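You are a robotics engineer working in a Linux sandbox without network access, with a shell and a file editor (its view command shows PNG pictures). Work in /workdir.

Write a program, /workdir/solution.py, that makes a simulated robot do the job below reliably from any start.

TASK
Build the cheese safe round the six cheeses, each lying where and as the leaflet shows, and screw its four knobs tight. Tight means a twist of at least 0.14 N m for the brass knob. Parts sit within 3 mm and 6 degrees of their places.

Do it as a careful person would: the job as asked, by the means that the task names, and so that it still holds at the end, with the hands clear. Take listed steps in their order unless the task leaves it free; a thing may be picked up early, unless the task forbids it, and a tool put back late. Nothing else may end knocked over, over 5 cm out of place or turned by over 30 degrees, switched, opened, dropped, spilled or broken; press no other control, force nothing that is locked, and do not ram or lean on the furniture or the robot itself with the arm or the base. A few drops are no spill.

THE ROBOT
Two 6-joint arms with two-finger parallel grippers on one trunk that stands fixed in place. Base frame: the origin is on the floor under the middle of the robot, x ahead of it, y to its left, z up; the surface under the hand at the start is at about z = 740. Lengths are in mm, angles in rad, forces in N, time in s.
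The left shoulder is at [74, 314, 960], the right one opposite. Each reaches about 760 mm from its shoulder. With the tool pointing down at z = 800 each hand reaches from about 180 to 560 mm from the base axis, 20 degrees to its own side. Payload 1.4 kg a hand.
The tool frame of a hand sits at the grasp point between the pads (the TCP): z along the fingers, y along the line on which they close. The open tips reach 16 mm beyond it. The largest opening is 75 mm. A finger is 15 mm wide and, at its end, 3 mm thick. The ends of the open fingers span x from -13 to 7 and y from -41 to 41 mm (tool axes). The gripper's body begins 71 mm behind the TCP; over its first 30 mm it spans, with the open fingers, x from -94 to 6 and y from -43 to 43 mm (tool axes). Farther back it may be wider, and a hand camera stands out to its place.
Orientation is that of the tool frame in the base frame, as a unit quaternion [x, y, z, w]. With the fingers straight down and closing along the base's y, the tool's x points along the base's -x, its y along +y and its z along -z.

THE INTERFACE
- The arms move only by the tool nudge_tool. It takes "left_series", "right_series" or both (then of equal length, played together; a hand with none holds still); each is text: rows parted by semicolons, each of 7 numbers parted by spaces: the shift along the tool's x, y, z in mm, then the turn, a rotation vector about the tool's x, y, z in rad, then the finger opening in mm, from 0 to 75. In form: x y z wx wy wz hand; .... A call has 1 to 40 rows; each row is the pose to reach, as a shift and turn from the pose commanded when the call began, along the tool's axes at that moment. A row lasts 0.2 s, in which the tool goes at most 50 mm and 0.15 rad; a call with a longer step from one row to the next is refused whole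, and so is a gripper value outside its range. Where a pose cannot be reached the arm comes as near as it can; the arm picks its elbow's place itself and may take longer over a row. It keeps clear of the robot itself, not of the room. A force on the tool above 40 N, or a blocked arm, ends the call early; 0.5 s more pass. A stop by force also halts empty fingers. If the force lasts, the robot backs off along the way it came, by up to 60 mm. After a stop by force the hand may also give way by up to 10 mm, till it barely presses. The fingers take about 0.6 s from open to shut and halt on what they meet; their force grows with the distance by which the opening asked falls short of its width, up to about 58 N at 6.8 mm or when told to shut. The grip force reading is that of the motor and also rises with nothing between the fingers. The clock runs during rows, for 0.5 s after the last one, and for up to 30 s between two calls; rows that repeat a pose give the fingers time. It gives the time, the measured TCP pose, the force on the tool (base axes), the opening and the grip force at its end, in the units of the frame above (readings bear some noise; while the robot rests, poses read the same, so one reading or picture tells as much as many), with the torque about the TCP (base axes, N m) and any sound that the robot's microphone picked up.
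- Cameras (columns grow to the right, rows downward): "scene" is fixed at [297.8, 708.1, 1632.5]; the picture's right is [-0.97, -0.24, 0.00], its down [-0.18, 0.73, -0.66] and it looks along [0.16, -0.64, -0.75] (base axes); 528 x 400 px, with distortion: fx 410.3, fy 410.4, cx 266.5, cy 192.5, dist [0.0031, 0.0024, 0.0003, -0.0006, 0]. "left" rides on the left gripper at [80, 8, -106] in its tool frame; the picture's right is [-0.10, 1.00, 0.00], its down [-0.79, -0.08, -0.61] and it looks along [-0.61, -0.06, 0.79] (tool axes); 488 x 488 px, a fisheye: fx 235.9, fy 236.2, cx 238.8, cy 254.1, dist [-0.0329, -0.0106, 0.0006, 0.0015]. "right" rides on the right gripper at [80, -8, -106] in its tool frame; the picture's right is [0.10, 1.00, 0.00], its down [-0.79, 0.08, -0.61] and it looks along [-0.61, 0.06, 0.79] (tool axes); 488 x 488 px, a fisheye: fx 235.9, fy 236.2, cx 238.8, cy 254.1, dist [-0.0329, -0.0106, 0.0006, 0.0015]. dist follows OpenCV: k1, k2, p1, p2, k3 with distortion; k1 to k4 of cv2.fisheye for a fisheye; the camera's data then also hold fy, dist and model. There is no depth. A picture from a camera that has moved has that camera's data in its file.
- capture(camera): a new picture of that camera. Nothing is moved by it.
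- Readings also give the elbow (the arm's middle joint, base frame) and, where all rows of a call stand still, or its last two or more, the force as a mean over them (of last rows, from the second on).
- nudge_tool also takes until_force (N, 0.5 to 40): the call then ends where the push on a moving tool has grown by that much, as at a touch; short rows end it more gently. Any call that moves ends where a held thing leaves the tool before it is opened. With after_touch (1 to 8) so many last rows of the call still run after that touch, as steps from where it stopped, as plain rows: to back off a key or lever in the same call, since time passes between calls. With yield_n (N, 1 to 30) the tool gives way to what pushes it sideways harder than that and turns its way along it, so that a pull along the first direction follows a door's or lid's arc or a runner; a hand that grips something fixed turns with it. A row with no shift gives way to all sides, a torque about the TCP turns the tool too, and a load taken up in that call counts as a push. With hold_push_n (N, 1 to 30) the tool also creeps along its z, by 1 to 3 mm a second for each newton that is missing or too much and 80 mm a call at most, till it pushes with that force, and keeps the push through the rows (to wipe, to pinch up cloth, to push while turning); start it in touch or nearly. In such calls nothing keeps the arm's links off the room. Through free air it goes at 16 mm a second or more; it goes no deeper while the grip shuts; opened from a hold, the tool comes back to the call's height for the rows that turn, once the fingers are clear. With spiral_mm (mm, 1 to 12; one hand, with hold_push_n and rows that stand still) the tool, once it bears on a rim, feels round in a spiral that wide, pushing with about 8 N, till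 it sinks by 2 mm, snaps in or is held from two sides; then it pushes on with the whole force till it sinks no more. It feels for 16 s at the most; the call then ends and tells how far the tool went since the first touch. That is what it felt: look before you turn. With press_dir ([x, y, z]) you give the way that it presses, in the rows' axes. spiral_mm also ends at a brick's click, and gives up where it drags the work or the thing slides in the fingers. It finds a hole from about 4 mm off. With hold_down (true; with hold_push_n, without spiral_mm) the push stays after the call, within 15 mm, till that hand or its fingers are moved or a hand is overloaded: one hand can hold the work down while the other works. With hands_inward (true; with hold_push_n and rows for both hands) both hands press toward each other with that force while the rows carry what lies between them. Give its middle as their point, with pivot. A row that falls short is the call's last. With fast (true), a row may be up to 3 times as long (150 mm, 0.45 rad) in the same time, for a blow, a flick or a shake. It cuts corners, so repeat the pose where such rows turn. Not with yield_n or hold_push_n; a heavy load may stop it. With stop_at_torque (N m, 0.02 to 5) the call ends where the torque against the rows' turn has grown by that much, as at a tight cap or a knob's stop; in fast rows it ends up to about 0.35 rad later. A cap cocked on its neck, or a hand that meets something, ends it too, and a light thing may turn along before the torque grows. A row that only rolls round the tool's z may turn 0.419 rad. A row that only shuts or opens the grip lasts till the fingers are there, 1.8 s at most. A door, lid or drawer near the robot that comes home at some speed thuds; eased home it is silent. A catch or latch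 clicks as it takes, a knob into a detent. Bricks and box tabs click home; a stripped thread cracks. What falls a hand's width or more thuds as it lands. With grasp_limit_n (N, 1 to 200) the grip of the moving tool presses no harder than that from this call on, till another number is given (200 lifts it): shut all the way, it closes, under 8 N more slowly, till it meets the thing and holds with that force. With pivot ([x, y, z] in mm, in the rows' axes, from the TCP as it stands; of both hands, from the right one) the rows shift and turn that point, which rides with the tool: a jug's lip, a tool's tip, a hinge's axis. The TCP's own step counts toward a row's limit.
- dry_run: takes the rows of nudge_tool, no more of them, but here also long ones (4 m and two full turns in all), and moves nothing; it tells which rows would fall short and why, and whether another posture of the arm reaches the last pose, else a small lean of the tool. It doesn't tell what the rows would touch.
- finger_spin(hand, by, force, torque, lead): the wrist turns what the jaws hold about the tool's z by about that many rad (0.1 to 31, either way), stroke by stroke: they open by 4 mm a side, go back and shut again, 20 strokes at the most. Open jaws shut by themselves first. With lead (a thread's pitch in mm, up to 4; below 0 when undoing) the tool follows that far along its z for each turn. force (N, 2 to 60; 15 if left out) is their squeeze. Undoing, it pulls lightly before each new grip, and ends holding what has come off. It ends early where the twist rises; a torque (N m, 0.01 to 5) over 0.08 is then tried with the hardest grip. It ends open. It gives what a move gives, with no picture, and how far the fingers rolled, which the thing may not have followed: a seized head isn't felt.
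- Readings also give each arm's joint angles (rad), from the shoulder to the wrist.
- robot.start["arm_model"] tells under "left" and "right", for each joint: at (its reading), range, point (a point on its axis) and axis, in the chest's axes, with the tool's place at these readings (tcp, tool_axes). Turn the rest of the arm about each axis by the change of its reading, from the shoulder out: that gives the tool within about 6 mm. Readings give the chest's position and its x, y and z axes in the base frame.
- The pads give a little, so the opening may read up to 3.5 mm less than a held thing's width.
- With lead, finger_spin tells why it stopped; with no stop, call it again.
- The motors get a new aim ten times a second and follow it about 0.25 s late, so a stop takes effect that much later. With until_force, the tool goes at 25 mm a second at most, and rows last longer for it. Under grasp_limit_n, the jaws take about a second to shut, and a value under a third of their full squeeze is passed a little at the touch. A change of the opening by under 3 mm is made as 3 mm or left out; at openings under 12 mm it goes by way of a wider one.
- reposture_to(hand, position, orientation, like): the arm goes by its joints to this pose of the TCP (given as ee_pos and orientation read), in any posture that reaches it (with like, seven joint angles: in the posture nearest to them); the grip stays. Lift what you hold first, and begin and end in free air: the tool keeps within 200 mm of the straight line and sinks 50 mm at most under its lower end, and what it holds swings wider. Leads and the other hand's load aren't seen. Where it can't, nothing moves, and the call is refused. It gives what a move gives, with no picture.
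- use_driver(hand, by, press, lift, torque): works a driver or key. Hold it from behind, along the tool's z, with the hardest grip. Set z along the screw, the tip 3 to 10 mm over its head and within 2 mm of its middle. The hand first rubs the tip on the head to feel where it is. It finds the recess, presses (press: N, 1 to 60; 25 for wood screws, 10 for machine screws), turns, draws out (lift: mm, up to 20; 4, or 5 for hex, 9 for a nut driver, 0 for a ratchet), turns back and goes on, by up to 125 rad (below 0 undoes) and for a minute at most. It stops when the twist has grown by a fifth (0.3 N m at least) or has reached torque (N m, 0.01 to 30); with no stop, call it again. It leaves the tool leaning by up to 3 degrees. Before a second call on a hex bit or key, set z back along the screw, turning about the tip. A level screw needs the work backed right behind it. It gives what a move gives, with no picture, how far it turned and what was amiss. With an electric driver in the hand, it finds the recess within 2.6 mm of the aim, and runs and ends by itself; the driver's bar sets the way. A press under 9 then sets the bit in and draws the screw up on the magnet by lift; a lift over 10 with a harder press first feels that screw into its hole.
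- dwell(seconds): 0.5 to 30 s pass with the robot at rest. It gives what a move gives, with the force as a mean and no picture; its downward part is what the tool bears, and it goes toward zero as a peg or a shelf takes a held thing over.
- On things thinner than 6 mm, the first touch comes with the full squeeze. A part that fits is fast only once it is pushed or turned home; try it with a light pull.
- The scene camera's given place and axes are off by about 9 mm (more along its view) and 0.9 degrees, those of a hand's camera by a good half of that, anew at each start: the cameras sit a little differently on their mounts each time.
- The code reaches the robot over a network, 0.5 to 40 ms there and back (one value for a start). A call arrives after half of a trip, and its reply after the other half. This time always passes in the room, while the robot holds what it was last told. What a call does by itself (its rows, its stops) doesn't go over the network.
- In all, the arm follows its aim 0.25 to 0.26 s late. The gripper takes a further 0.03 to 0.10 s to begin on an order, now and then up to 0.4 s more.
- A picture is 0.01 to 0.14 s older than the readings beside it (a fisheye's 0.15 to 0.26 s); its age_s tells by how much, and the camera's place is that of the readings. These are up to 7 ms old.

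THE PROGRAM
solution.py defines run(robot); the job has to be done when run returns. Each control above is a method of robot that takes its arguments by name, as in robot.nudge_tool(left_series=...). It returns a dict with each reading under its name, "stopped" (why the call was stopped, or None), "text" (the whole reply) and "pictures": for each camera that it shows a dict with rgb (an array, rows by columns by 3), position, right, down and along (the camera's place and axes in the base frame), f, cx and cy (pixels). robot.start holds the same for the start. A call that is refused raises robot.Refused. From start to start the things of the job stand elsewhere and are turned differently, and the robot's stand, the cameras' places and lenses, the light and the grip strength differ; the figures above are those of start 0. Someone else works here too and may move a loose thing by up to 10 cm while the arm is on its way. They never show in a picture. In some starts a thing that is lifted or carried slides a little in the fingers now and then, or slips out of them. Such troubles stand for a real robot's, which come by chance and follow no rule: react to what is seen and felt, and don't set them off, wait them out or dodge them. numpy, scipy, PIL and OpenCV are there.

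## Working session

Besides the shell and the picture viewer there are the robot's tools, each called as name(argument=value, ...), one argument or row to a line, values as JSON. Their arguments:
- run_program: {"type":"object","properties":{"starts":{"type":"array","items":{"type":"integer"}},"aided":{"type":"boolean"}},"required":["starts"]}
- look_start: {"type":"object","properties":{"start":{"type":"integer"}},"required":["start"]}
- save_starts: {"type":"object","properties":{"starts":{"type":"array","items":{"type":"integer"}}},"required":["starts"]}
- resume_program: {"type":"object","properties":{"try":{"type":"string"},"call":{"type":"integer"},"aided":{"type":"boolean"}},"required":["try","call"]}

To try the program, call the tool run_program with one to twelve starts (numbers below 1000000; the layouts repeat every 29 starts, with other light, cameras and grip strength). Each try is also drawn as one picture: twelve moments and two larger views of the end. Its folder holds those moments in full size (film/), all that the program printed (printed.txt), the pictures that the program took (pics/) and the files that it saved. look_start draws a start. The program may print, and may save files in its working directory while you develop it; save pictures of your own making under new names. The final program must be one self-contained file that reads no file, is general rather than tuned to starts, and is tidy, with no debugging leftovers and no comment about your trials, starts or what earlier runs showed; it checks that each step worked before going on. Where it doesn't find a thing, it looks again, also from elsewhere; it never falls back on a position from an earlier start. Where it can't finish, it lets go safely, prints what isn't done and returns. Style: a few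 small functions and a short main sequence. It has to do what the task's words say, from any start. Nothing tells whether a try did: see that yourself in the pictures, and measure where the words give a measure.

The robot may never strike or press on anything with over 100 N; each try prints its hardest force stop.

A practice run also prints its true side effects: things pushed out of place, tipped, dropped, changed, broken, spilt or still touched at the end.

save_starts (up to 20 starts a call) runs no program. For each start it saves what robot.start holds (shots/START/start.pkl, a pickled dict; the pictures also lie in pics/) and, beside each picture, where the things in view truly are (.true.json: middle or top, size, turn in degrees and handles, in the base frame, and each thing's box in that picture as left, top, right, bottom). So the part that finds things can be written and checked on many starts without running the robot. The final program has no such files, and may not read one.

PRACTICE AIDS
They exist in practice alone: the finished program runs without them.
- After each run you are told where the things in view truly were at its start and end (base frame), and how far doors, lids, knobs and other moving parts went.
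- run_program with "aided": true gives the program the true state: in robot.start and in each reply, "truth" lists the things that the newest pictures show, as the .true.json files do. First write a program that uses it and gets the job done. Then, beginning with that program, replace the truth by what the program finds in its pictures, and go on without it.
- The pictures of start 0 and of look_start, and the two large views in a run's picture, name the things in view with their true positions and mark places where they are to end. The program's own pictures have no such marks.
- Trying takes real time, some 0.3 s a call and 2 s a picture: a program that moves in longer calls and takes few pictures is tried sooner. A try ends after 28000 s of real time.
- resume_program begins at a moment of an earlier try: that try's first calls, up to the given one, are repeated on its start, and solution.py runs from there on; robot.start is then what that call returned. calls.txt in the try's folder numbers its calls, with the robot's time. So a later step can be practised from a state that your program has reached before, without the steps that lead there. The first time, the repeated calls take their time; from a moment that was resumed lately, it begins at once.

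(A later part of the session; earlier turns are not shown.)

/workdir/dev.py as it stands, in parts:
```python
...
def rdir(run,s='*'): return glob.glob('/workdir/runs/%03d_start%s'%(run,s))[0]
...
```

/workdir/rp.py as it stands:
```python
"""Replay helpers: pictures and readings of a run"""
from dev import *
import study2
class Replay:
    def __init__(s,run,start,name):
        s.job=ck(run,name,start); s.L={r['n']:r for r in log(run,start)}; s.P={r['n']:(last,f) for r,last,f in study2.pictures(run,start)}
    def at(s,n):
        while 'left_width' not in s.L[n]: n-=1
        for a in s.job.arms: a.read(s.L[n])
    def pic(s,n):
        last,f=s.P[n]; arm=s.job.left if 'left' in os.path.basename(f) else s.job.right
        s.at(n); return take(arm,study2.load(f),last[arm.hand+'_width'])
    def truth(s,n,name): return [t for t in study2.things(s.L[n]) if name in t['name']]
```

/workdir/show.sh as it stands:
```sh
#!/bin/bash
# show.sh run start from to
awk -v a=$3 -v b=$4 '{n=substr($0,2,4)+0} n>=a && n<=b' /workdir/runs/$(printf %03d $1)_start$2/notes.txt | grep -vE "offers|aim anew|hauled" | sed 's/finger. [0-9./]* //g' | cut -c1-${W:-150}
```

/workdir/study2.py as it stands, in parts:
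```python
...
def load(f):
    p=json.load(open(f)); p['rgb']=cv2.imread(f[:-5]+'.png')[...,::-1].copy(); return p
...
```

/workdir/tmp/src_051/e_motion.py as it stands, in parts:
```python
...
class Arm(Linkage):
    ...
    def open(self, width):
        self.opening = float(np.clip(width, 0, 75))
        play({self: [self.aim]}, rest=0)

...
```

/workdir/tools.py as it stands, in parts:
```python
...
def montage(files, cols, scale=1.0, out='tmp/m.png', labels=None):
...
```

```bash
cd /workdir && export OMP_NUM_THREADS=1; W=120 ./show.sh 53 158 948 1046 | grep -v "step\|touch\|base 0\|CHECK" | cut -c1-150 | head -52; W=130 ./show.sh 53 157 780 803 | grep -v "step\|touch\|base 0" | cut -c1-130 | head -14
```

```text
[ 952  1908]   see right 0.76: roof 0.77/208  
[ 952  1908]    -> [-0.1  0.3 17.5 -0.1  0.1  0.2] [ 5.72 -0.91  0.52]
[ 957  1914]   see right 0.74: roof 0.75/194  
[ 957  1914]   see right 0.60: post 0.65/16 post 0.50/16 post 0.76/16  
[ 957  1914]   home [ 2.2  1.6  1.2 -0.  -0.1  0.2] [ 2.98 -2.15 -3.7 ]
[ 960  1917]   see right 0.80: roof 0.81/212 post 0.68/16 post 0.60/16 post 0.53/14 post 0.74/15  
[ 960  1917]   left at [ 1.6  1.   0.7 -0.1 -0.1  0.1]
[ 960  1917] PICK knob 3.03 left tilt 44.89 w 22.0 [580.9 372.5] 0.11 -> [517.7 -98.7 890.8  -0.3  -0.2 -78.1] 0.45 45.2
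[ 963  1928]   see left 0.79: knob 0.85/41  
[ 963  1928]   moved [-1.2 -0.5  0.1 -0.1  0.1  0.7]
[ 967  1934]   at grasp [ 0.8  0.4  0.1 -0.1  0.   0.2] lag [-1.28  0.31 -1.18]
[ 968  1935]   grip 21.0 36.3 [-1.15  0.23 -0.86]
[ 971  1938]   see left 0.46: knob 0.50/37  
[ 971  1938]   in hand [-1.24  0.21  0.12  0.12 -0.3  -0.32] lag [2.2  1.19 2.41] 21.0 36.0
[ 973  1944]   see left 0.46: knob 0.50/37  
[ 973  1944]   see left 0.78: roof 0.82/74 post 0.76/15  
[ 973  1944]   over [-0.6 -2.8 23.5 -0.7  0.1  0.1]
[ 975  1947]   see left 0.47: knob 0.51/37  
[ 975  1947]   see left 0.72: roof 0.78/75 post 0.51/9  
[ 978  1951]   try 0 0 [ 0.1  0.3  9.4 -0.1 -0.   0.3]
[ 985  1958]   see left 0.48: knob 0.52/35  
[ 985  1958]   see left 0.66: roof 0.69/77  
[ 985  1958]    -> [ 2.6  2.3  6.2  0.9 -1.7  0.2] [-3.01  2.95 -5.27]
[ 989  1964]   try 0 0 [-0.4 -0.1  8.7 -0.1  0.2  0.2]
[ 994  1968]   see left 0.36: knob 0.48/36 WIDE4 0.35 
[ 994  1968]   see left 0.63: roof 0.65/78  
[ 994  1968] trouble the knob has slid too far in the fingers
[ 997  1974]   LAG [ 4.53 -4.19  9.47]
[ 998  1974]   see left 0.50: knob 0.54/38  
[ 998  1974]   see left 0.37: roof 0.49/86 post 0.37/15 post 0.26/7 WIDE1 0.13 
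[ 998  1974] trouble the knob has slid too far in the fingers
[1000  1978] TROUBLE the knob has slid too far in the fingers
[1001  1979] PUT DOWN knob [ 342.   185.   740.1   -0.    -0.  -120. ]
[1007  1994]   over [ 0.7  1.2  3.4  0.4 -0.3  0.3]
[1008  1995]   down [ 1.8  0.9  2.2  0.3 -0.9  0.3] lag [-3.23  2.16 -3.81] tool [ -4.2  -2.5  22.8 -35.3 130.2  14.7]
[1011  1998]   see left 0.75: knob 0.80/41  
[1011  1998]   left at [ 0.1  0.2  0.2  0.   0.1 -0.5]
[1015  2008] SEARCH knob [342. 183. 740.]  [343.3 182.3 740.1   0.   -0.   -2.2] 0.02
[1021  2034] SEARCH knob [343. 182. 751.] close [342.5 182.3 740.3   0.    0.   -0.5] 0.01
[1021  2034] PICK knob 2.74 right tilt 30.0 w 22.0 [342.5 182.3] 0.0 -> [516.5 -95.5 893.8  -0.8  -0.9 -18. ] 1.17 30.52
[1023  2056]   LAG [ 5.88 -2.95 -3.73]
[1024  2056]   see right 0.63: knob 0.68/40  
[1024  2056]   moved [-0.4 -0.2 -0.  -0.1  0.  -0.3]
[1028  2062]   at grasp [ 0.  -0.3  0.6 -0.  -0.1  0.1] lag [ 5.65 -3.02 -3.18]
[1029  2064]   grip 21.0 35.8 [ 5.95 -2.72 -3.29]
[1032  2067]   see right 0.56: knob 0.61/35  
[1032  2067]   in hand [-0.8  -0.29 -0.04  0.36  0.13 -0.47] lag [ 6.1  -2.42 -1.54] 21.0 35.9
[1034  2073]   see right 0.37: knob 0.40/35  
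[1034  2073]   see right 0.54: roof 0.56/141 post 0.41/17 post 0.64/16  
[1034  2073]   over [-6.6  1.  21.3 -0.3  0.6  0.7]
[1036  2076]   see right 0.39: knob 0.43/35  
[1036  2076]   see right 0.49: roof 0.51/137 post 0.37/17 post 0.53/16  
[ 780  1420]   see left 0.60: long 0.69/133 WIDE8 0.46 
[ 780  1420]   over [  3.8  18.4 115.    0.2   1.2   1.2]
[ 783  1424]   see left 0.60: long 0.69/133 WIDE2 0.59 
[ 786  1429]   try 0 0 [  0.4   0.1 112.9  -0.    0.2  -0. ]
[ 791  1433]   see left 0.67: long 0.69/128  
[ 791  1433]    -> [ -0.5   0.3 104.    0.2   0.3  -0.2] [-1.56 -2.88  8.5 ]
[ 793  1436]   see left 0.68: long 0.70/113  
[ 802  1447]   see left 0.50:  HIDDEN
[ 802  1447]   see left 0.70: post 0.70/63 short 0.89/12  
[ 802  1447]   home [11.1 -1.8 -2.1 -0.8 -1.6  0.6] [-6.17 -0.52 -1.32]
[ 802  1447] trouble the long sticks on its way down
```

```bash
cd /workdir && export OMP_NUM_THREADS=1; W=120 ./show.sh 53 158 978 997 | grep "step"; cat > tmp/kn.py <<'E'
import sys; sys.path.insert(0,'/workdir')
from rp import *
run,s,*ns=map(int,sys.argv[1:])
ims=[]
for n in ns:
    j,rows=pickle.load(open(rdir(run,s)+'/snaps/%04d.pkl'%n,'rb')); im=(255*(cv2.imdecode(j,1)/255.)**.7).astype(np.uint8)
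    uv=[r[1] for r in rows if r[0]=='knob'][0]; c=((uv.min(0)+uv.max(0))/2).astype(int)-(0,10); r=45; size=400; k=size/(2*r)
    im=cv2.resize(im[c[1]-r:c[1]+r,c[0]-r:c[0]+r],(size,size),interpolation=cv2.INTER_CUBIC)
    for kind,uv,w in rows:
        for p,ww in zip(uv,w): cv2.circle(im,tuple((((p-c+r+.5)*k-.5)*16).astype(int)),22,(0,255,0) if ww>.5 else (0,0,255),-1,cv2.LINE_AA,4)
    ims.append(im[::-1,::-1].copy())
montage(ims,3,labels=ns)
E
python tmp/kn.py 53 158 973 975 985 994 998 1036
```

```text
[ 979  1952]      step [-0.33  0.45  1.87] [ 1.09 -0.99  2.19]
[ 980  1954]      step [ 0.71 -0.67  0.84] [0.37 0.01 1.16]
[ 981  1955]      step [ 1.04 -1.    0.59] [-0.3   0.85 -0.62]
[ 982  1956]      step [ 1.99 -1.28  0.43] [-1.76  1.87 -2.52]
[ 983  1957]      step [ 1.5  -1.55 -0.06] [-2.38  3.02 -4.06]
[ 984  1958]      step [ 2.03 -1.83 -0.78] [-2.84  3.38 -5.37]
[ 990  1965]      step [-0.06 -0.12  1.12] [ 1.35 -0.09  0.26]
[ 991  1966]      step [-0.17  0.76 -3.11] [ 1.55 -0.82  2.44]
[ 992  1967]      step [-0.1   0.66 -3.12] [ 1.48 -0.71  0.44]
[ 993  1968]      step [ 0.07  0.33 -5.23] [ 1.36 -0.31  0.5 ]
```

View /workdir/tmp/m.png

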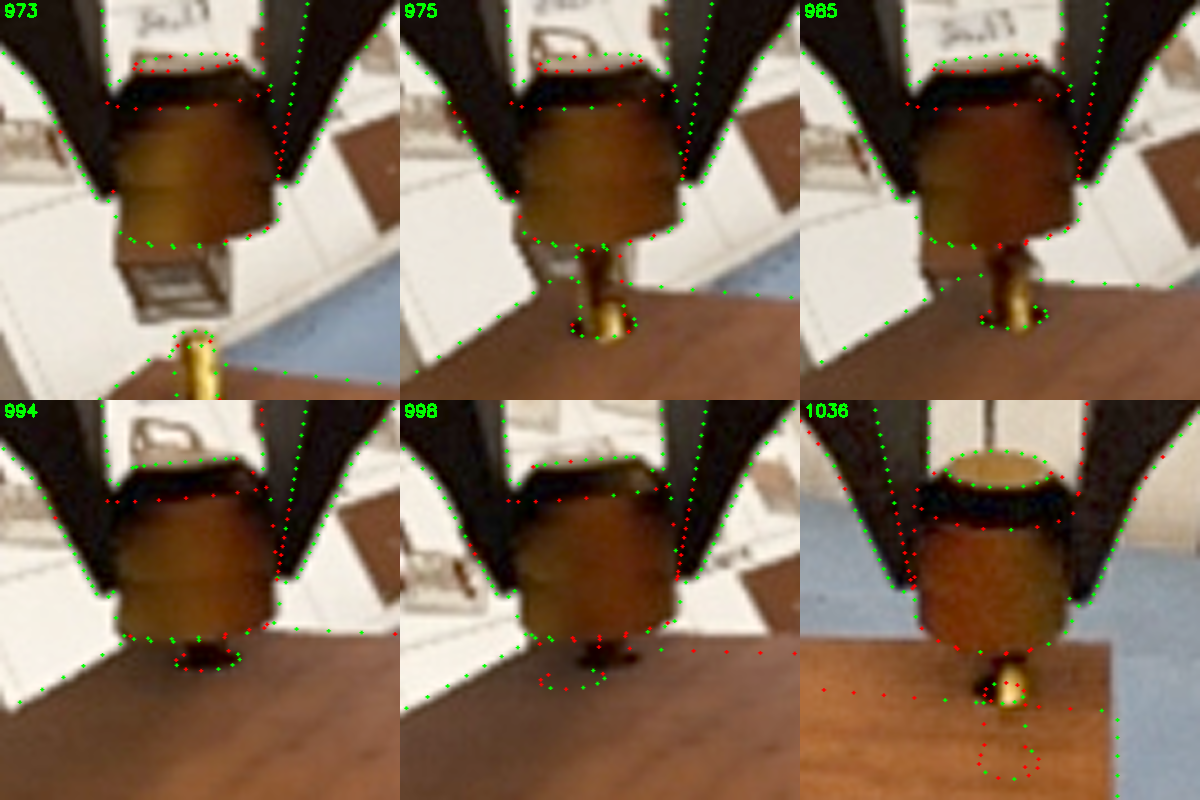

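```bash
cd /workdir && wc -l src/*.py && cat src/g_job.py
```

```text
   155 src/a_math.py
   198 src/b_shapes.py
   357 src/c_belief.py
   303 src/d_find.py
   165 src/e_motion.py
   255 src/f_plan.py
   652 src/g_job.py
   595 src/h_main.py
    17 src/x2.py
    32 src/x3.py
    13 src/x4.py
    33 src/x5.py
    17 src/x6.py
    34 src/x7.py
    71 src/x_log.py
  2897 total


# ---------------------------------------------------------------- the work place

THREAD = 6.0  # how high a knob sits on its stud before it is turned
PLACES = {  # in the base's frame, in the leaflet's order
    "pyramid": [flat(0, 0, BASE_TOP)], "white": [flat(-52, 0, BASE_TOP)], "yellow": [flat(52, 0, BASE_TOP)],
    "shelf": [flat(0, 0, BASE_TOP)], "heart": [flat(-52, 0, BASE_TOP + SHELF_TOP)],
    "log": [flat(0, 0, BASE_TOP + SHELF_TOP)], "square": [flat(52, 0, BASE_TOP + SHELF_TOP)],
    "post": [flat(*corner, BASE_TOP, k * np.pi / 2) for k, corner in enumerate(CORNERS)],
    "short": [flat(x, 0, BASE_TOP, np.pi / 2) for x in (-100, 100)], "long": [flat(0, y, BASE_TOP) for y in (-75, 75)],
    "roof": [flat(0, 0, BASE_TOP + POST_HEIGHT)],
    "knob": [flat(*corner, BASE_TOP + POST_HEIGHT + ROOF_THICK + THREAD) for corner in CORNERS]}


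class Job:
    """The arms, the things, the room round them, and how far the work has come."""

    def __init__(self, robot):
        self.belief = Belief()
        self.arms = self.left, self.right = [Arm(robot, self.belief, hand) for hand in SIDE]
        kinds = ("base", "roof", "shelf", "post rack", "panel rack", *CHEESES) + ("knob", "post") * 4 + PANELS * 2
        self.things = self.belief.things = [Frame(self.belief, kind) for kind in kinds]
        self.base, self.roof, self.shelf, post_rack, self.rack = self.things[:5]
        for post, x in zip(self.all("post"), POST_SLOTS):
            post.put(post_rack, flat(x, 0, POST_RACK_TOP), spread(0.5, 0.5, 0.5, 0.7, 0.7, 2))
        for panel, y in zip(self.all("short") + self.all("long"), PANEL_SLOTS):
            panel.put(self.rack, flat(0, y, 6), spread(1, 0.5, 0.5, 1, 0.2, 0.3))
        self.slots = {t: [(t.parent, t.local())] for t in self.things if t.parent}
        self.table = self.fixed = self.site = self.rack_home = None
        self.unchecked, self.checks, self.askew, self.tight = set(), Counter(), set(), set()

    def all(self, *kinds):
        return [t for t in self.things if t.kind in kinds]

    def on_table(self):
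        return [t for t in self.things if t.known and t.parent is None]

    def standing(self):
        return [t for t in self.belief.bodies() if t.parent not in self.arms]

    def missing(self):
        return [t for t in self.things if not t.known]

    def fallen(self):
        """The parts that have come to lie on their sides or on something, the uppermost first."""
        return sorted((t for t in self.on_table() if t.kind in PLACES
                       and (t.tilt() > UPRIGHT or t.pose()[2, 3] + t.shape.low[2] > TABLE + 3)), key=lambda t: -t.top())

    def map_room(self, table):
        """Notes where the table is, and keeps the hands off the leaflet, the wall and the robot's shoulders."""
        x, y = np.moveaxis(GRID, 2, 0)
        tall = (~table & (x > np.percentile(x[table], 35))) | (np.hypot(x - 65, np.abs(y) - 300) < 66)
        self.table = self.belief.table = table
        self.fixed = np.int16(np.kron(np.where(tall, 1100, TABLE), np.ones((int(CELL),) * 2)))

    def terrain(self, *without, built=False):
        """The room without some things; if asked, with the safe as it will stand once it is built."""
        bodies = [(t.shape, t.pose()) for t in self.standing() if t not in without]
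        return Terrain(self.fixed, bodies + [(self.roof.shape, self.site @ PLACES["roof"][0])] * built)

    def go(self, arm, T):
        arm.follow(route(arm, T, self.terrain()))
        note("  LAG", arm.lag()) if np.linalg.norm(arm.lag()) > 7 else 0
        arm.check_lag()

    def park(self, arm):
        if gap(arm.pose(), parking(arm))[0] > 30:
            self.go(arm, parking(arm))

    def make_way(self, arm):
        self.park(self.right if arm is self.left else self.left)

    def catch_up(self):
        """Sets the arms' models back to the present after work on older pictures."""
        for arm in self.arms:
            arm.read(arm.reply)


def parking(arm):
    return pose((300, 500 * arm.side, 1010), tool_frame(0.5 * arm.side, 0.2))


# ---------------------------------------------------------------- looking

VIEWS = (((420, 60, 1070), -9, 30, 0), ((400, 170, 1020), -50, 25, 10), ((340, 60, 990), 14, 8, -8),
         ((330, 330, 1010), 6, 10, 0), ((440, 380, 1010), -6, 32, 0), ((390, 430, 1000), -75, 15, 20))
SPOTS = [(x, y, TABLE) for x in (270, 480, 680) for y in (-100, 150, -350, 400)]


def sweep(arm, T):
    """Goes to a pose high over the table."""
    arm.follow(np.linspace(ik(arm.side, arm.aim), arm.joints_for(T), 20))


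def overview(arm):
    for (x, y, z), yaw, tilt, lean in VIEWS:
        frame = tool_frame(yaw * arm.side * DEG, tilt * DEG, lean * arm.side * DEG)
        sweep(arm, pose((x, y * arm.side - 40, z), frame))
        yield arm.look()
    sweep(arm, parking(arm))


def calibrate(job, pictures):
    """Learns the errors of one arm and its camera from how its pictures show the fingers and the base."""
    parts = pictures[0].arm.parts
    best_fit(pictures[0].recall(), parts, 12, 0.8)
    for picture in pictures:
        find([job.base], [picture], 0.5, sigma=lying(30, 8))
        if job.base.known:
            return [best_fit(picture.recall(), parts + [job.base], 8) for picture in pictures]
    raise Hopeless("the base is nowhere to be seen")


def survey(job):
    """Photographs the table with both hands, calibrates them on the base, and finds the things."""
    sweep(job.left, parking(job.left))
    right, left = list(overview(job.right)), list(overview(job.left))
    calibrate(job, right)
    calibrate(job, left)
    for picture in right:
        best_fit(picture.recall(), [job.base], 8)
    for least, *kinds in (0.5, "roof", "shelf"), (0.5, "post rack"), (0.5, "panel rack"), (0.62, *SMALL), (0.55, *SMALL):
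        find([t for t in job.missing() if t.kind in kinds], right + left, least)
    job.map_room(Overhead(right + left).table_top(job.on_table()))
    job.site = job.base.pose()
    job.catch_up()
    note("MISSING", [t.kind for t in job.missing()])


def view(job, spot, count, far):
    """Moves the handier arm to look at a spot from several sides, and gives a picture from each."""
    tools = np.array([pose(spot, tool_frame(yaw * DEG, tilt * DEG)) @ pose((-24, 0, -far - more))
                      for yaw in range(0, 360, 20) for tilt in range(-15, 46, 15) for more in (0, 60)])
    terrain, eyes = job.terrain(), tools[:, :3] @ (80, 0, -106, 1)
    slant = np.abs(np.linalg.norm(unit(eyes - spot)[:, :2], axis=1) - 0.5) + (eyes[:, 0] < TRUNK[1, 0] + 10)
    blind = np.exp(-terrain.clearance(np.linspace(eyes, spot + 15 * EZ, 40, axis=1)[:, :34]) / 8)
    poor = 2 * slant + 5 * blind + np.resize((0, 2.5), len(tools))
    costs = {arm: awkwardness(arm, tools, 75, 0, terrain) + poor + 3 * bool(arm.held) for arm in job.arms}
    arm, cost = min(costs.items(), key=lambda option: option[1].min())
    job.make_way(arm)
    for _ in range(count):
        if np.isfinite(cost.min()):
            job.go(arm, tools[cost.argmin()])
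            cost += 2 * np.exp(-np.sum((eyes - eyes[cost.argmin()]) ** 2, 1) / 150 ** 2)
            yield arm.look()


def seats(job, thing):
    """Where a thing belongs, as pairs of what it stands in and its pose there."""
    options = job.slots.get(thing, []) + [(job.base, T) for T in PLACES.get(thing.kind, [])]
    return [(parent, T) for parent, T in options if parent.known]


def adopt(job, thing):
    """Notes what a found thing stands on, if it is upright on the table, in its slot or about in its place."""
    for parent, seat in seats(job, thing) + [(None, flat(*thing.pose()[:2, 3], TABLE - thing.shape.low[2]))]:
        T = inv(parent.pose()) @ thing.pose() if parent else thing.pose()
        x, y, z = apply(inv(seat), T[:3, 3])
        lean = np.clip(T[2, 1], -0.13, 0.13) * (parent is job.rack)  # as far as a slot allows
        near = abs(x) < (30 if thing.kind in PANELS else 10) and abs(y) < 10 and -10 < z < 4
        if near and thing.tilt() < UPRIGHT + abs(lean) / 2:
            spot = seat if parent is job.base and thing.kind in PANELS else T  # the posts hide a panel's ends
            local = flat(*spot[:2, 3], seat[2, 3], yaw_of(T)) @ pose(R=rot(lean * EX))
            return thing.put(parent, local, lying(1, 1.5))


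def look_for(job, thing, spot, close):
    """Looks for a thing round a spot, from afar or from close by, and tells whether it was found."""
    def guesses(overhead, thing, count):
        former = [thing.pose()] * close + thing.trail + [parent.pose() @ T for parent, T in seats(job, thing)]
        far = np.where(job.table, np.linalg.norm(GRID - spot[:2], axis=2), np.inf)
        if thing.kind in PANELS:
            new = panel_guesses(thing, pictures, spot)
        elif thing.trail and thing.kind in PLACES:
            new = overhead.anywhere(thing, 4 if thing.kind == "knob" else 3, far < (60 if close else 280))
            if not close and np.allclose(spot[:2], thing.trail[-1][:2, 3]):  # it may lie on something of its own colour
                count, reach = (90, 85) if thing.kind in SMALL else (20, 200)
                new += overhead.anywhere(thing, count, (overhead.ground > TABLE) * np.exp(-(far / reach) ** 2))
        else:
            new = overhead.standing(thing, count)
        return new + [Guess(T, spread(3, 3, 2, 3, 3, 4), 0.03) for T in former]
    pictures, far = [], 85 + np.ptp(thing.shape.box, axis=0).max() / 2 if close else 217
    jostled = [t for t in job.all(*PANELS) if t.parent is job.rack and job.rack.known and thing.kind in PANELS]
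    for panel in jostled:
        panel.loosen(spread(2, 0, 0, 3, 0, 0))
    for picture in view(job, spot, 5 if close and thing.kind == "log" else 2 + (close or thing.kind in PANELS), far):
        fit(picture, picture.arm.parts + jostled + [t for t in job.on_table() if t is not thing])
        pictures.append(picture)
    checkpoint(job, "look#")
    find([thing], pictures, 0.5 if close else 0.35, guesses)
    snap(pictures[-1].recall(), [thing] * thing.known + pictures[-1].arm.parts) if pictures else 0
    job.catch_up()
    note("SEARCH", thing.kind, np.round(spot), "close" * close, *[brief(thing.pose()), thing.tilt() / DEG] * thing.known)
    return thing.known


def search(job, thing):
    """Looks for a missing thing: where it was last, and then all over the table."""
    last = [np.append(T[:2, 3], heights(job.standing())[cells(T[:3, 3])]) for T in thing.trail[::-1]]
    others = sorted(np.array(SPOTS), key=lambda spot: np.linalg.norm(spot - (last + SPOTS)[0]))
    for spot in last + others + last:
        if look_for(job, thing, spot, False) and look_for(job, thing, thing.middle(), True):
            return adopt(job, thing)
    raise Hopeless("the %s is nowhere to be seen" % thing.kind)


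def match_up(picture, thing, *others, enough=0.68):
    """Fits things to a picture, allowing that the first has shifted; tells how well it and its riders matched."""
    arm, belief, group = picture.arm, thing.belief, thing.with_riders()
    loose = thing.parent if thing.kind in LIFT and isinstance(thing.parent, Frame) else thing
    sigma, jolts = lying(6, 4), np.random.default_rng(0).normal(size=(7, 6)) * np.c_[[0, 1, 1, 1, 2, 2, 2]]
    if thing is arm.held:
        swing, sink = np.r_[0 * EY, EY], np.r_[-(arm.pose() @ PADS)[2, :3], 0 * EY]
        sigma = spread(4, 0.3, 4, 0.5, 5, 0.5)
        jolts = [k * swing for k in (0, 1.5, -1.5, 3, -3, 5, -5)] + [k * sink for k in (2, 4, 6)]
    hidden = edges_in_view(picture, group) < (40 if thing.kind in PANELS else 15)
    tries = 1 if group[1:] else 11 if thing is arm.held and thing.kind in LIFT else 4  # before a fair match will do
    mean, cov, results = belief.mean, belief.cov, []
    for jolt in (None, *jolts):
        belief.mean, belief.cov, start = mean, cov, 0 * mean
        if results:
            loose.loosen(sigma * np.maximum(1, np.abs(jolt)))
            belief.loosen(arm.slack, 2 * arm.SLACK * (thing is not arm.held))
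            start[loose.index] = jolt * sigma
        scores = fit(picture, [thing, *others], 9 if results else 7, jolt=start)
        match = 0.5 if hidden else overall([scores[t] for t in group if t in scores])
        results.append((match - 0.08 * bool(results), belief.mean, belief.cov, len(results), scores))
        if hidden or max(result[0] for result in results) > min(enough, 1 if len(results) < tries else 0.52):
            break
    match, belief.mean, belief.cov, width, scores = max(results, key=lambda result: result[0])
    if match < 0.3:
        belief.mean, belief.cov = mean, cov
    note("  see", arm.hand, "%.2f:" % match, *["%s %.2f/%d" % (t.kind, *v) for t, v in scores.items()], "WIDE%d %.2f" % (width, results[0][0]) if width else "", "HIDDEN" * bool(hidden))
    return match


def observe(arm, thing, *others):
    picture = arm.look()
    match = match_up(picture, thing, *others, *arm.parts)
    snap(picture, [thing, *others, *arm.parts])
    return match


def give_up_on(thing):
    thing.lose()
    raise Trouble("the %s is not where it should be" % thing.kind)


def glance(job, picture):
    """Notices if something nearby, which the picture should show well, has gone from its place."""
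    belief, eye = job.belief, picture.arm.camera.pose()[:3, 3]
    for thing in job.on_table():
        group = thing.with_riders()
        if not thing.losses and np.linalg.norm(thing.middle() - eye) < 330 and edges_in_view(picture, group) > 25:
            saved = belief.mean, belief.cov
            thing.loosen(lying(2, 2))
            match = overall(fit(picture, group).values())
            belief.mean, belief.cov = saved
            note("  glance", thing.kind, match, edges_in_view(picture, group)) if match < 0.4 else 0
            if match < 0.2:
                give_up_on(thing)


# ---------------------------------------------------------------- choosing how to move a thing

Move = namedtuple("Move", "cost arm grasp goal")
DETOUR = 9.0  # what it costs to set a thing down on the way and take it anew


def alike(kind, T):
    """All poses in which a thing looks the same as in this one."""
    n = TURNS.get(kind, 2)
    return np.array([T @ flat(0, 0, 0, 2 * np.pi * k / n) for k in range(n)])


def goals_of(job, kind):
    return np.concatenate([alike(kind, job.site @ place) for place in PLACES[kind]])


def plan_move(job, thing, goals, penalty=0.0, rise=None):
    """The easiest arm, grasp and goal by which to move a thing in one go."""
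    terrain, grasps, best = job.terrain(thing), grasps_for(thing), Move(np.inf, None, None, None)
    for arm in job.arms:
        take = grasps.taking(arm, thing.pose(), terrain)
        usable = grasps.only(np.isfinite(take))
< truncated lines 304-374 >
...open fingers over a thing, and takes a close look at it."""
    root = thing if thing.parent in (None, job.base) else thing.parent
    arm.opening = grasp.width + 2 * FINGER_GAP
    for _ in range(3):
        before = thing.pose()
        job.go(arm, retreat(arm, before @ grasp.pick, max(35, thing.top() - (before @ grasp.pick)[2, 3] + 32)))
        root.loosen(lying(2, 2))
        if thing.kind in PANELS:
            thing.loosen(spread(1.5, 0.3, 0, 2, 0, 0))
        picture = arm.look()
        match = match_up(picture, thing, *[t for t in root.with_riders() if t is not thing], *arm.parts)
        snap(picture, root.with_riders() + arm.parts)
        if match < 0.36:
            give_up_on(min(root, thing, key=lambda t: t.losses))
        if thing.kind == "post" and thing.losses and thing.tilt() < UPRIGHT and (k := grooves_turn(picture, thing)):
            thing.put(thing.parent, thing.local() @ flat(0, 0, 0, k * np.pi / 2), lying(1, 1.5))
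            raise Trouble("a post's grooves face another way than it seemed")
        glance(job, picture)
        note("  moved", brief(inv(before) @ thing.pose()))
        if gap(before @ grasp.pick, thing.pose() @ grasp.pick)[0] < 7:
            break


def raise_edge(job, arm, panel, grasp):
    """Raises a lying panel's edge on the lower finger till it lies along the pads, and gives the pose it then has."""
    lean, turn = min(((rotvec((T @ grasp.pick @ inv(grasp.held))[:3, :3]), T) for T in HALF_TURNS), key=lambda o: o[0] @ o[0])
    hinge = pose(2 * panel.shape.middle - grasp.held[:3, 3])
    poses = np.array([panel.pose() @ turn @ hinge @ pose(R=rot(part * lean)) @ inv(hinge) for part in (1, 0.75, 0.5)])
    raised = poses[np.argmin(awkwardness(arm, poses @ grasp.held, arm.opening, 0, job.terrain(panel)) + (4, 2, 0))]
    note("  under", brief(inv(panel.pose() @ grasp.pick) @ arm.pose()), arm.lag(), "raise", gap(raised, panel.pose() @ turn)[1] / DEG, "of", np.linalg.norm(lean) / DEG)
    snap(arm.look(), [panel])
    arm.line(raised @ grasp.held, 4)
    panel.put(None, raised, np.zeros(6))
    snap(arm.look(), [panel])
    return raised


def pick(job, move, thing):
    """Takes a thing up, and looks how it lies in the hand."""
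    if move.arm is None:
        raise Trouble("the %s is out of reach" % thing.kind)
    arm, grasp = move.arm, move.grasp
    note("PICK", thing.kind, move.cost, arm.hand, "tilt", np.arcsin(-(thing.pose() @ grasp.pick)[2, 0]) / DEG, "w", grasp.width, brief(thing.pose())[:2], thing.tilt() / DEG, "->", brief(move.goal), np.arccos(move.goal[2, 2] * .99999) / DEG, np.arcsin(-(move.goal @ grasp.pick)[2, 0]) / DEG)
    job.make_way(arm)
    hover(job, arm, thing, grasp)
    before, racked = thing.pose(), thing.parent is job.rack
    arm.line(before @ grasp.pick)
    if racked and thing.tilt() > 3 * DEG:
        before, grasp = flat(*before[:3, 3], yaw_of(before)), grasp._replace(pick=grasp.held)
        arm.line(before @ grasp.pick, 4)
    arm.settle(before @ grasp.pick)
    if thing.kind in PANELS and grasp.width > 8:
        before, grasp = raise_edge(job, arm, thing, grasp), grasp._replace(pick=grasp.held, width=8)
    off = inv(arm.pose()) @ before @ grasp.pick
    note("  at grasp", brief(off), "lag", arm.lag())
    arm.grip(FORCE[thing.kind])
    note("  grip", arm.width, arm.reply[arm.hand + "_grip_force"], arm.lag())
    low = arm.pose()
    if not 0.6 * grasp.width - 2 < arm.width < grasp.width + 6:
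        arm.blocked.append(low)
        give_up_on(thing)
    slip = twist(np.array([off[0, 3], 0, off[2, 3], 0, rotvec(off[:3, :3])[1], 0]))
    sigma = spread(1.2, 0.5, 0.25, 1, 1.5, 1) if thing.kind in SMALL else spread(1.5, 0.5, 1.5, 1, 2, 1)
    thing.put(arm, slip @ inv(grasp.held), sigma * (3 if thing.tilt() > UPRIGHT else 1), PADS).trail = [before]
    arm.held, arm.held_width = thing, arm.width
    job.askew.discard(thing)
    arm.line(shifted(low, LIFT.get(thing.kind, 8) * EZ), 6)
    arm.line(retreat(arm, shifted(low, LIFT.get(thing.kind, 8) * EZ), 25))
    if racked and observe(arm, *job.rack.with_riders()) < 0.45 and not arm.has_dropped():
        arm.line(low, 6)
        arm.held, arm.blocked = None, arm.blocked + [low]
        thing.put(job.rack, inv(job.rack.pose()) @ before, spread(3, 0.5, 0.5, 1, 0.2, 0.3))
        raise Trouble("the rack came up with the panel")
    observe(arm, thing)
    note("  in hand", job.belief.mean[thing.index] / spread(1, 1, 1, 1, 1, 1), "lag", arm.lag(), arm.width, arm.reply[arm.hand + "_grip_force"])
    return arm


def holding(arm, goal, height=0.0):
    """The tool pose that holds the thing in the hand at some height over its goal."""
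    return shifted(goal, height * EZ) @ inv(arm.held.local())


def has_slid(thing):
    return np.any(np.abs(thing.belief.mean[thing.index]) > spread(4, 4, 4, 4, 4, 4))


def check_hold(job, arm, parent, local):
    """Looks at the held thing, which may have slid in the fingers, and at the place where it is to be set."""
    thing, group = arm.held, parent.with_riders() if parent else []
    if arm.has_dropped():
        raise Trouble("the %s has slipped out of the fingers" % thing.kind)
    thing.loosen(spread(0.4, 0.1, 0.1 if thing.kind in SMALL else 0.4, 0.1, 0.4, 0.1))
    picture = arm.look()
    match = match_up(picture, thing, *arm.parts)
    if not parent:
        glance(job, picture)
    elif edges_in_view(picture, group) > 30 and match_up(picture, *group) < 0.25:
        snap(picture, [thing, *group, *arm.parts])
        give_up_on(parent)
    snap(picture, [thing, *group, *arm.parts])
    if has_slid(thing):
        tool = holding(arm, parent.pose() @ local if parent else local)
        if np.isinf(awkwardness(arm, tool[None], arm.width + 6, 10, job.terrain())[0]):
            raise Trouble("the %s has slid too far in the fingers" % thing.kind)
    return match


def release(arm, parent, local, sigma):
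    """Lets go of a thing that has come to rest about at this pose, draws the hand back and looks at it."""
    thing, arm.held = arm.held, None
    thing.put(parent, local, sigma)
    arm.open(arm.width + (7 if parent else 14))
    arm.line(retreat(arm, arm.pose(), max(35, thing.top() - arm.pose()[2, 3] + 28)))
    if thing.tilt() > UPRIGHT:
        thing.lose()
    elif observe(arm, thing, *[t for t in (parent.with_riders() if parent else []) if t is not thing]) < 0.3:
        give_up_on(thing)
    note("  left at", brief(inv(local) @ thing.local()))


def lay(job, arm, parent, local, look=True):
    """Sets the held thing down on the table (no parent) or, with more care, on the base."""
    def goal():
        return parent.pose() @ local if parent else local
    thing, drift = arm.held, np.zeros(3)
    job.go(arm, holding(arm, goal(), DROP.get(thing.kind, 35) + 12 if parent else 30))
    if look:
        check_hold(job, arm, parent, local)
    if thing.kind in LIFT:  # a post or panel may hang higher or lower than it seems
        height, press = (15, 5) if thing.kind in PANELS else (5, 2.5)
        arm.line(holding(arm, local, height + 1), 8)
        arm.settle(holding(arm, local, height), 0.5, 4)
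        arm.sink(press)
        note("  down", brief(inv(goal()) @ thing.pose()), "lag", arm.lag())
        return release(arm, None, shifted(local, (thing.pose() - local)[:3, 3] * (1, 1, 0)), lying(3, 2))
    arm.line(holding(arm, goal(), 5), 8)
    if parent:
        arm.settle(holding(arm, goal(), 4))
        check_hold(job, arm, parent, local)
    for allowed in (0.8, 1.1, np.inf):
        arm.settle(holding(arm, shifted(goal(), -0.5 * drift), 2.5), 0.5, 4)
        note("  over", brief(inv(goal()) @ thing.pose()))
        arm.nudge(-3.8 * EZ, step=2)
        drift = (thing.pose() - goal())[:3, 3] * (1, 1, 0)
        note("  down", brief(inv(goal()) @ thing.pose()), "lag", arm.lag(), "tool", brief(inv(goal()) @ arm.pose()))
        if not parent or np.linalg.norm(drift) < allowed:
            break
        arm.nudge(3.8 * EZ)
    T = inv(goal()) @ thing.pose()
    release(arm, parent, local @ flat(*T[:2, 3], 0, yaw_of(T)), lying(1.2, 2))


def set_aside(job, thing, goals, keep_free=False):
    """Moves a thing to a free spot on the table from which it can go on to one of its goals; rights it if it fell."""
    stops, cost = stopovers(job, thing, goals, keep_free)
    if thing.tilt() > UPRIGHT and thing.kind not in PANELS:
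        most = thing.tilt() + (0.1 if thing.kind in SMALL else 0.8)
        stops, cost = tipped(thing, stops, cost, [tipping_axis(thing.pose())], most)
    move = plan_move(job, thing, stops, cost, 30)
    lay(job, pick(job, move, thing), None, move.goal)


def put_down(job, arm):
    """Frees a hand by setting what it holds on the table."""
    thing = arm.held
    rolled = thing.kind == "knob" or thing.kind in SMALL and has_slid(thing)
    if rolled:  # pictures then tell poorly how it lies between the fingers
        job.belief.reset(thing.index, np.zeros(6))
    hold = inv(thing.local())
    axes = [hold[:3, 1], -hold[:3, 1], tipping_axis(thing.trail[-1])]
    stops, cost = tipped(thing, *stopovers(job, thing, goals_of(job, thing.kind)), axes, 3.1)
    terrain = job.terrain()
    for some in np.array_split(np.argsort(cost + awkwardness(arm, stops @ hold, 0, 30)), len(stops) // 400 + 1):
        total = cost[some] + awkwardness(arm, stops[some] @ hold, arm.width + 14, 30, terrain)
        if np.isfinite(total.min()):
            note("PUT DOWN", thing.kind, brief(stops[some[total.argmin()]]))
            job.make_way(arm)
            lay(job, arm, None, stops[some[total.argmin()]], look=not rolled)
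            return thing.lose() if rolled and thing.known else None
    raise Trouble("there is no place to set down the " + thing.kind)


# ---------------------------------------------------------------- getting over troubles

def draw_back(job, arm):
    """Takes a hand up into free air, and notes whether it still holds its thing."""
    if arm.held and not arm.has_dropped():
        arm.grip(FORCE[arm.held.kind])
    if arm.has_dropped():
        arm.held.lose(-arm.overrun)
        arm.held = None
    if not arm.held and arm.opening == 0:
        arm.open(arm.width + 10)
    terrain, cloud = job.terrain(), hand_cloud(arm.width)
    if arm.held:
        cloud = np.vstack([cloud, apply(arm.held.local(), arm.held.shape.cloud)])
    tools = np.array([shifted(arm.pose(), h * EZ) if arm.held else above(arm.pose(), h) for h in range(0, 141, 10)])
    clear = (terrain.clearance(placed(cloud, tools), 8) > 2) | (arm.reach(tools) < 0.03)
    if clear.argmax() or np.linalg.norm(arm.lag()) > 8:
        arm.line(tools[max(clear.argmax(), 1)], 6)


def drags(job, panel, terrain):
    """Spots on a fallen panel, shifts by which to draw them, and what it would then cost to take the panel.

    A steep panel is drawn upright by its top edge; a lying one till it juts out over an edge, for a finger to get under.
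    """
    def level(shift):
        return apply(toppled(panel.shape, shifted(start, shift), ground)[-1], panel.shape.middle)[2]
    start, grasps, ground = panel.pose(), grasps_for(panel), heights([t for t in job.standing() if t is not panel])
    if panel.tilt() < 37 * DEG:
        top = PANEL_HEIGHT * start[:3, 2]
        yield start[:3, 3] + top + 3 * EZ, np.append(-top[:2], max(PANEL_HEIGHT - 8 - top[2], 0)), 0
    for shift in np.vstack([disc(far, n=12) for far in (15, 30, 45, 60, 80)]) @ np.eye(2, 3):
        way = placed(panel.shape.cloud, np.array([shifted(start, t * shift) for t in (0.4, 0.7, 1)]))
        if abs(start[2, 1]) > 0.9 and terrain.clearance(way, -4).min() and abs(level(shift + 15 * unit(shift)) - level(0)) < 3:
            take = min(grasps.taking(arm, shifted(start, shift), terrain).min() for arm in job.arms)
            yield panel.middle() + 4 * EZ, shift, take + np.linalg.norm(shift) / 40


def plan_drag(job, panel):
    """The arm, the tool pose and the shift that make a fallen panel clearly easier to take, if any do."""
    terrain, best = job.terrain(panel), Move(taking_cost(job, panel) - 5, None, None, None)
    for spot, shift, take in drags(job, panel, terrain) if best.cost > 4 and panel.tilt() > UPRIGHT else ():
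        tools = np.array([pose(spot, tool_frame(yaw * DEG, tilt * DEG)) @ pose((-6, 0, -16))
                          for yaw in range(0, 360, 8) for tilt in range(0, 46, 9)])
        uneven = 40 * np.abs(tools[:, :3, 1] @ panel.pose()[:3, 1])
        for arm in job.arms:
            cost = take + uneven + sum(awkwardness(arm, T, 24, 30, terrain) for T in (tools, shifted(tools, shift))) / 2
            best = min(best, Move(cost.min(), arm, tools[cost.argmin()], shift), key=lambda move: move.cost)
    return best


def drag(job, panel, move):
    """Draws a panel along under the fingertips, after a close look at it."""
    arm, before = move.arm, panel.middle()
    note("DRAG", arm.hand, move.goal, move.cost, panel.tilt() / DEG)
    arm.opening = 24.0
    job.make_way(arm)
    job.go(arm, shifted(move.grasp, 35 * EZ))
    panel.loosen(lying(2, 2))
    if observe(arm, panel) < 0.36:
        give_up_on(panel)
    tool = shifted(move.grasp, panel.middle() - before + 4 * EZ)
    arm.line(tool, 7)
    arm.settle(tool)
    arm.sink(3)
    snap(arm.look(), [panel])
    goal = shifted(arm.pose(), move.goal)
    arm.nudge(move.goal, step=4)
    for _ in range(2):
        arm.nudge(arm.miss(goal)[0] * (0.6, 0.6, 0), step=4)
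    note("  dragged", arm.miss(goal)[0], arm.lag(), arm.reply[arm.hand + "_wrist_force"])
    snap(arm.look(), [panel])
    panel.lose(move.goal)
    arm.line(shifted(arm.pose(), 40 * EZ), 6)


def recover(job):
    """Finds what is lost, frees the hands, and sets what has fallen upright on the table."""
    for _ in range(16):
        if job.missing():
            search(job, job.missing()[0])
        elif job.left.held or job.right.held:
            put_down(job, job.left if job.left.held else job.right)
        elif job.fallen():
            thing = job.fallen()[0]
            if thing.kind in PANELS and (move := plan_drag(job, thing)).arm:
                drag(job, thing, move)
            else:
                make_room(job, thing)
                set_aside(job, thing, goals_of(job, thing.kind))
        else:
            return
    raise Hopeless("a fallen part can't be set upright")


def report(job, trouble):
    """Tells of a trouble, after which all that stands on the base has to be checked again."""
    print("Trouble:", trouble)
    job.unchecked.update(job.things)


def persist(job, step, *args):
    """Carries out a step; after a trouble, puts things right and tries anew."""
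    for attempt in range(8):
        try:
            for arm in job.arms if attempt else ():
                draw_back(job, arm)
            recover(job)
            return step(job, *args)
        except (Trouble, job.left.robot.Refused) as trouble:
            note("TROUBLE", trouble)
            report(job, trouble)
    raise Hopeless("a step failed time and again")
```

```bash
cd /workdir && sed -n 300,378p src/g_job.py
```

```text
    """The least value of a map under a thing, for each pose."""
    cloud = np.vstack([thing.shape.cloud * (k, k, 0) for k in (1, 0.5)])
    return distance[cells(placed(cloud[np.unique(cloud // 12, axis=0, return_index=True)[1]], poses))].min(-1)


def onward_cost(job, thing, stops, goals):
    """What it would cost to bring a thing from each of some places to one of its goals."""
    def cost(part):
        free = grasps.taking(arm, part) + leave
        best = np.argsort(free)[:, :4]
        return np.minimum(free.min(1) + 20, (grasps.only(best).taking(arm, part, later) + leave[best]).min(1))
    terrain, later, grasps, least = job.terrain(thing), job.terrain(thing, built=True), GRASPS[thing.kind], 60.0
    for arm in job.arms:
        leave = np.minimum(np.min([grasps.leaving(arm, goal, terrain) for goal in goals], 0), 30)
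        least = np.minimum(least, in_parts(cost, stops))
    return least


def stopovers(job, thing, goals, keep_free=False):
    """Free places on the table for a thing, and how ill each suits it on its way to one of its goals."""
    kind, spots, taken = thing.kind, GRID[::7, ::7], covered([t for t in job.on_table() if t is not thing]) | keep_free
    room = np.minimum(distances(job.table) - 5, distances(~taken))
    yaws = np.arange(0, 2 * np.pi / TURNS.get(kind, 2) - 0.1, np.pi / 6)
    stops = np.array([flat(x, y, TABLE - thing.shape.low[2], yaw)
                      for x, y in spots[(room[cells(spots)] > 25) & (spots[..., 0] < 640)] for yaw in yaws])
    stops = stops[in_parts(lambda part: least_distance(room, thing, part), stops) > (15 if kind in SMALL else 25)]
    stops = stops[np.argsort(np.linalg.norm((2 * stops - thing.pose() - goals[0])[:, :2, 3], axis=1))[:480 * len(yaws)]]
    stops = np.random.default_rng(0).permutation(stops)[:160 * len(yaws)]
    if not len(stops):
        raise Trouble("there is no room on the table for the " + kind)
    cost = onward_cost(job, thing, stops, goals) + 60 / np.clip(least_distance(room, thing, stops), 20, 60)
    cost += np.linalg.norm(stops[:, :2, 3] - goals[0, :2, 3], axis=1) / 300
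    stops = np.array([alike(kind, T) for T in stops])
    return stops.reshape(-1, 4, 4), np.repeat(cost, stops.shape[1])


def tipping_axis(T):
    """The axis of its own about which a thing in this pose has been tipped."""
    return unit(np.cross(T[2, :3], EZ)) if T[2, 2] > -0.96 else EY


def tipped(thing, stops, cost, axes, most):
    """The best places, also with the thing tipped about axes of its own: a hand may not turn far enough to right it."""
    best, angles = np.argsort(cost)[:480], np.arange(0, most, np.pi / (14 if thing.kind in SMALL else 2))
    rests = [inv(resting(thing.shape)) @ resting(thing.shape, rot(angle * axis)) for axis in axes for angle in angles]
    poses = np.concatenate([stops[best] @ rest for rest in rests])
    tilt = np.arccos(np.clip(poses[:, 2, 2], -1, 1))
    top_ahead = 1 + poses[:, 0, 2]  # what stays on its side is easiest to right with its top toward the robot
    return poses, np.tile(cost[best], len(rests)) + 12 * tilt + 10 * (tilt > 0.8) * top_ahead


# ---------------------------------------------------------------- taking and leaving

PADS = pose(10 * EZ, rot(-35 * DEG * EY))  # what a held thing turns about; z is the camera's line of sight


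def hover(job, arm, thing, grasp):
    """Brings the open fingers over a thing, and takes a close look at it."""
    root = thing if thing.parent in (None, job.base) else thing.parent
    arm.opening = grasp.width + 2 * FINGER_GAP
    for _ in range(3):
        before = thing.pose()
        job.go(arm, retreat(arm, before @ grasp.pick, max(35, thing.top() - (before @ grasp.pick)[2, 3] + 32)))
        root.loosen(lying(2, 2))
        if thing.kind in PANELS:
            thing.loosen(spread(1.5, 0.3, 0, 2, 0, 0))
        picture = arm.look()
        match = match_up(picture, thing, *[t for t in root.with_riders() if t is not thing], *arm.parts)
        snap(picture, root.with_riders() + arm.parts)
        if match < 0.36:
            give_up_on(min(root, thing, key=lambda t: t.losses))
        if thing.kind == "post" and thing.losses and thing.tilt() < UPRIGHT and (k := grooves_turn(picture, thing)):
            thing.put(thing.parent, thing.local() @ flat(0, 0, 0, k * np.pi / 2), lying(1, 1.5))
            raise Trouble("a post's grooves face another way than it seemed")
        glance(job, picture)
        note("  moved", brief(inv(before) @ thing.pose()))
        if gap(before @ grasp.pick, thing.pose() @ grasp.pick)[0] < 7:
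            break
```

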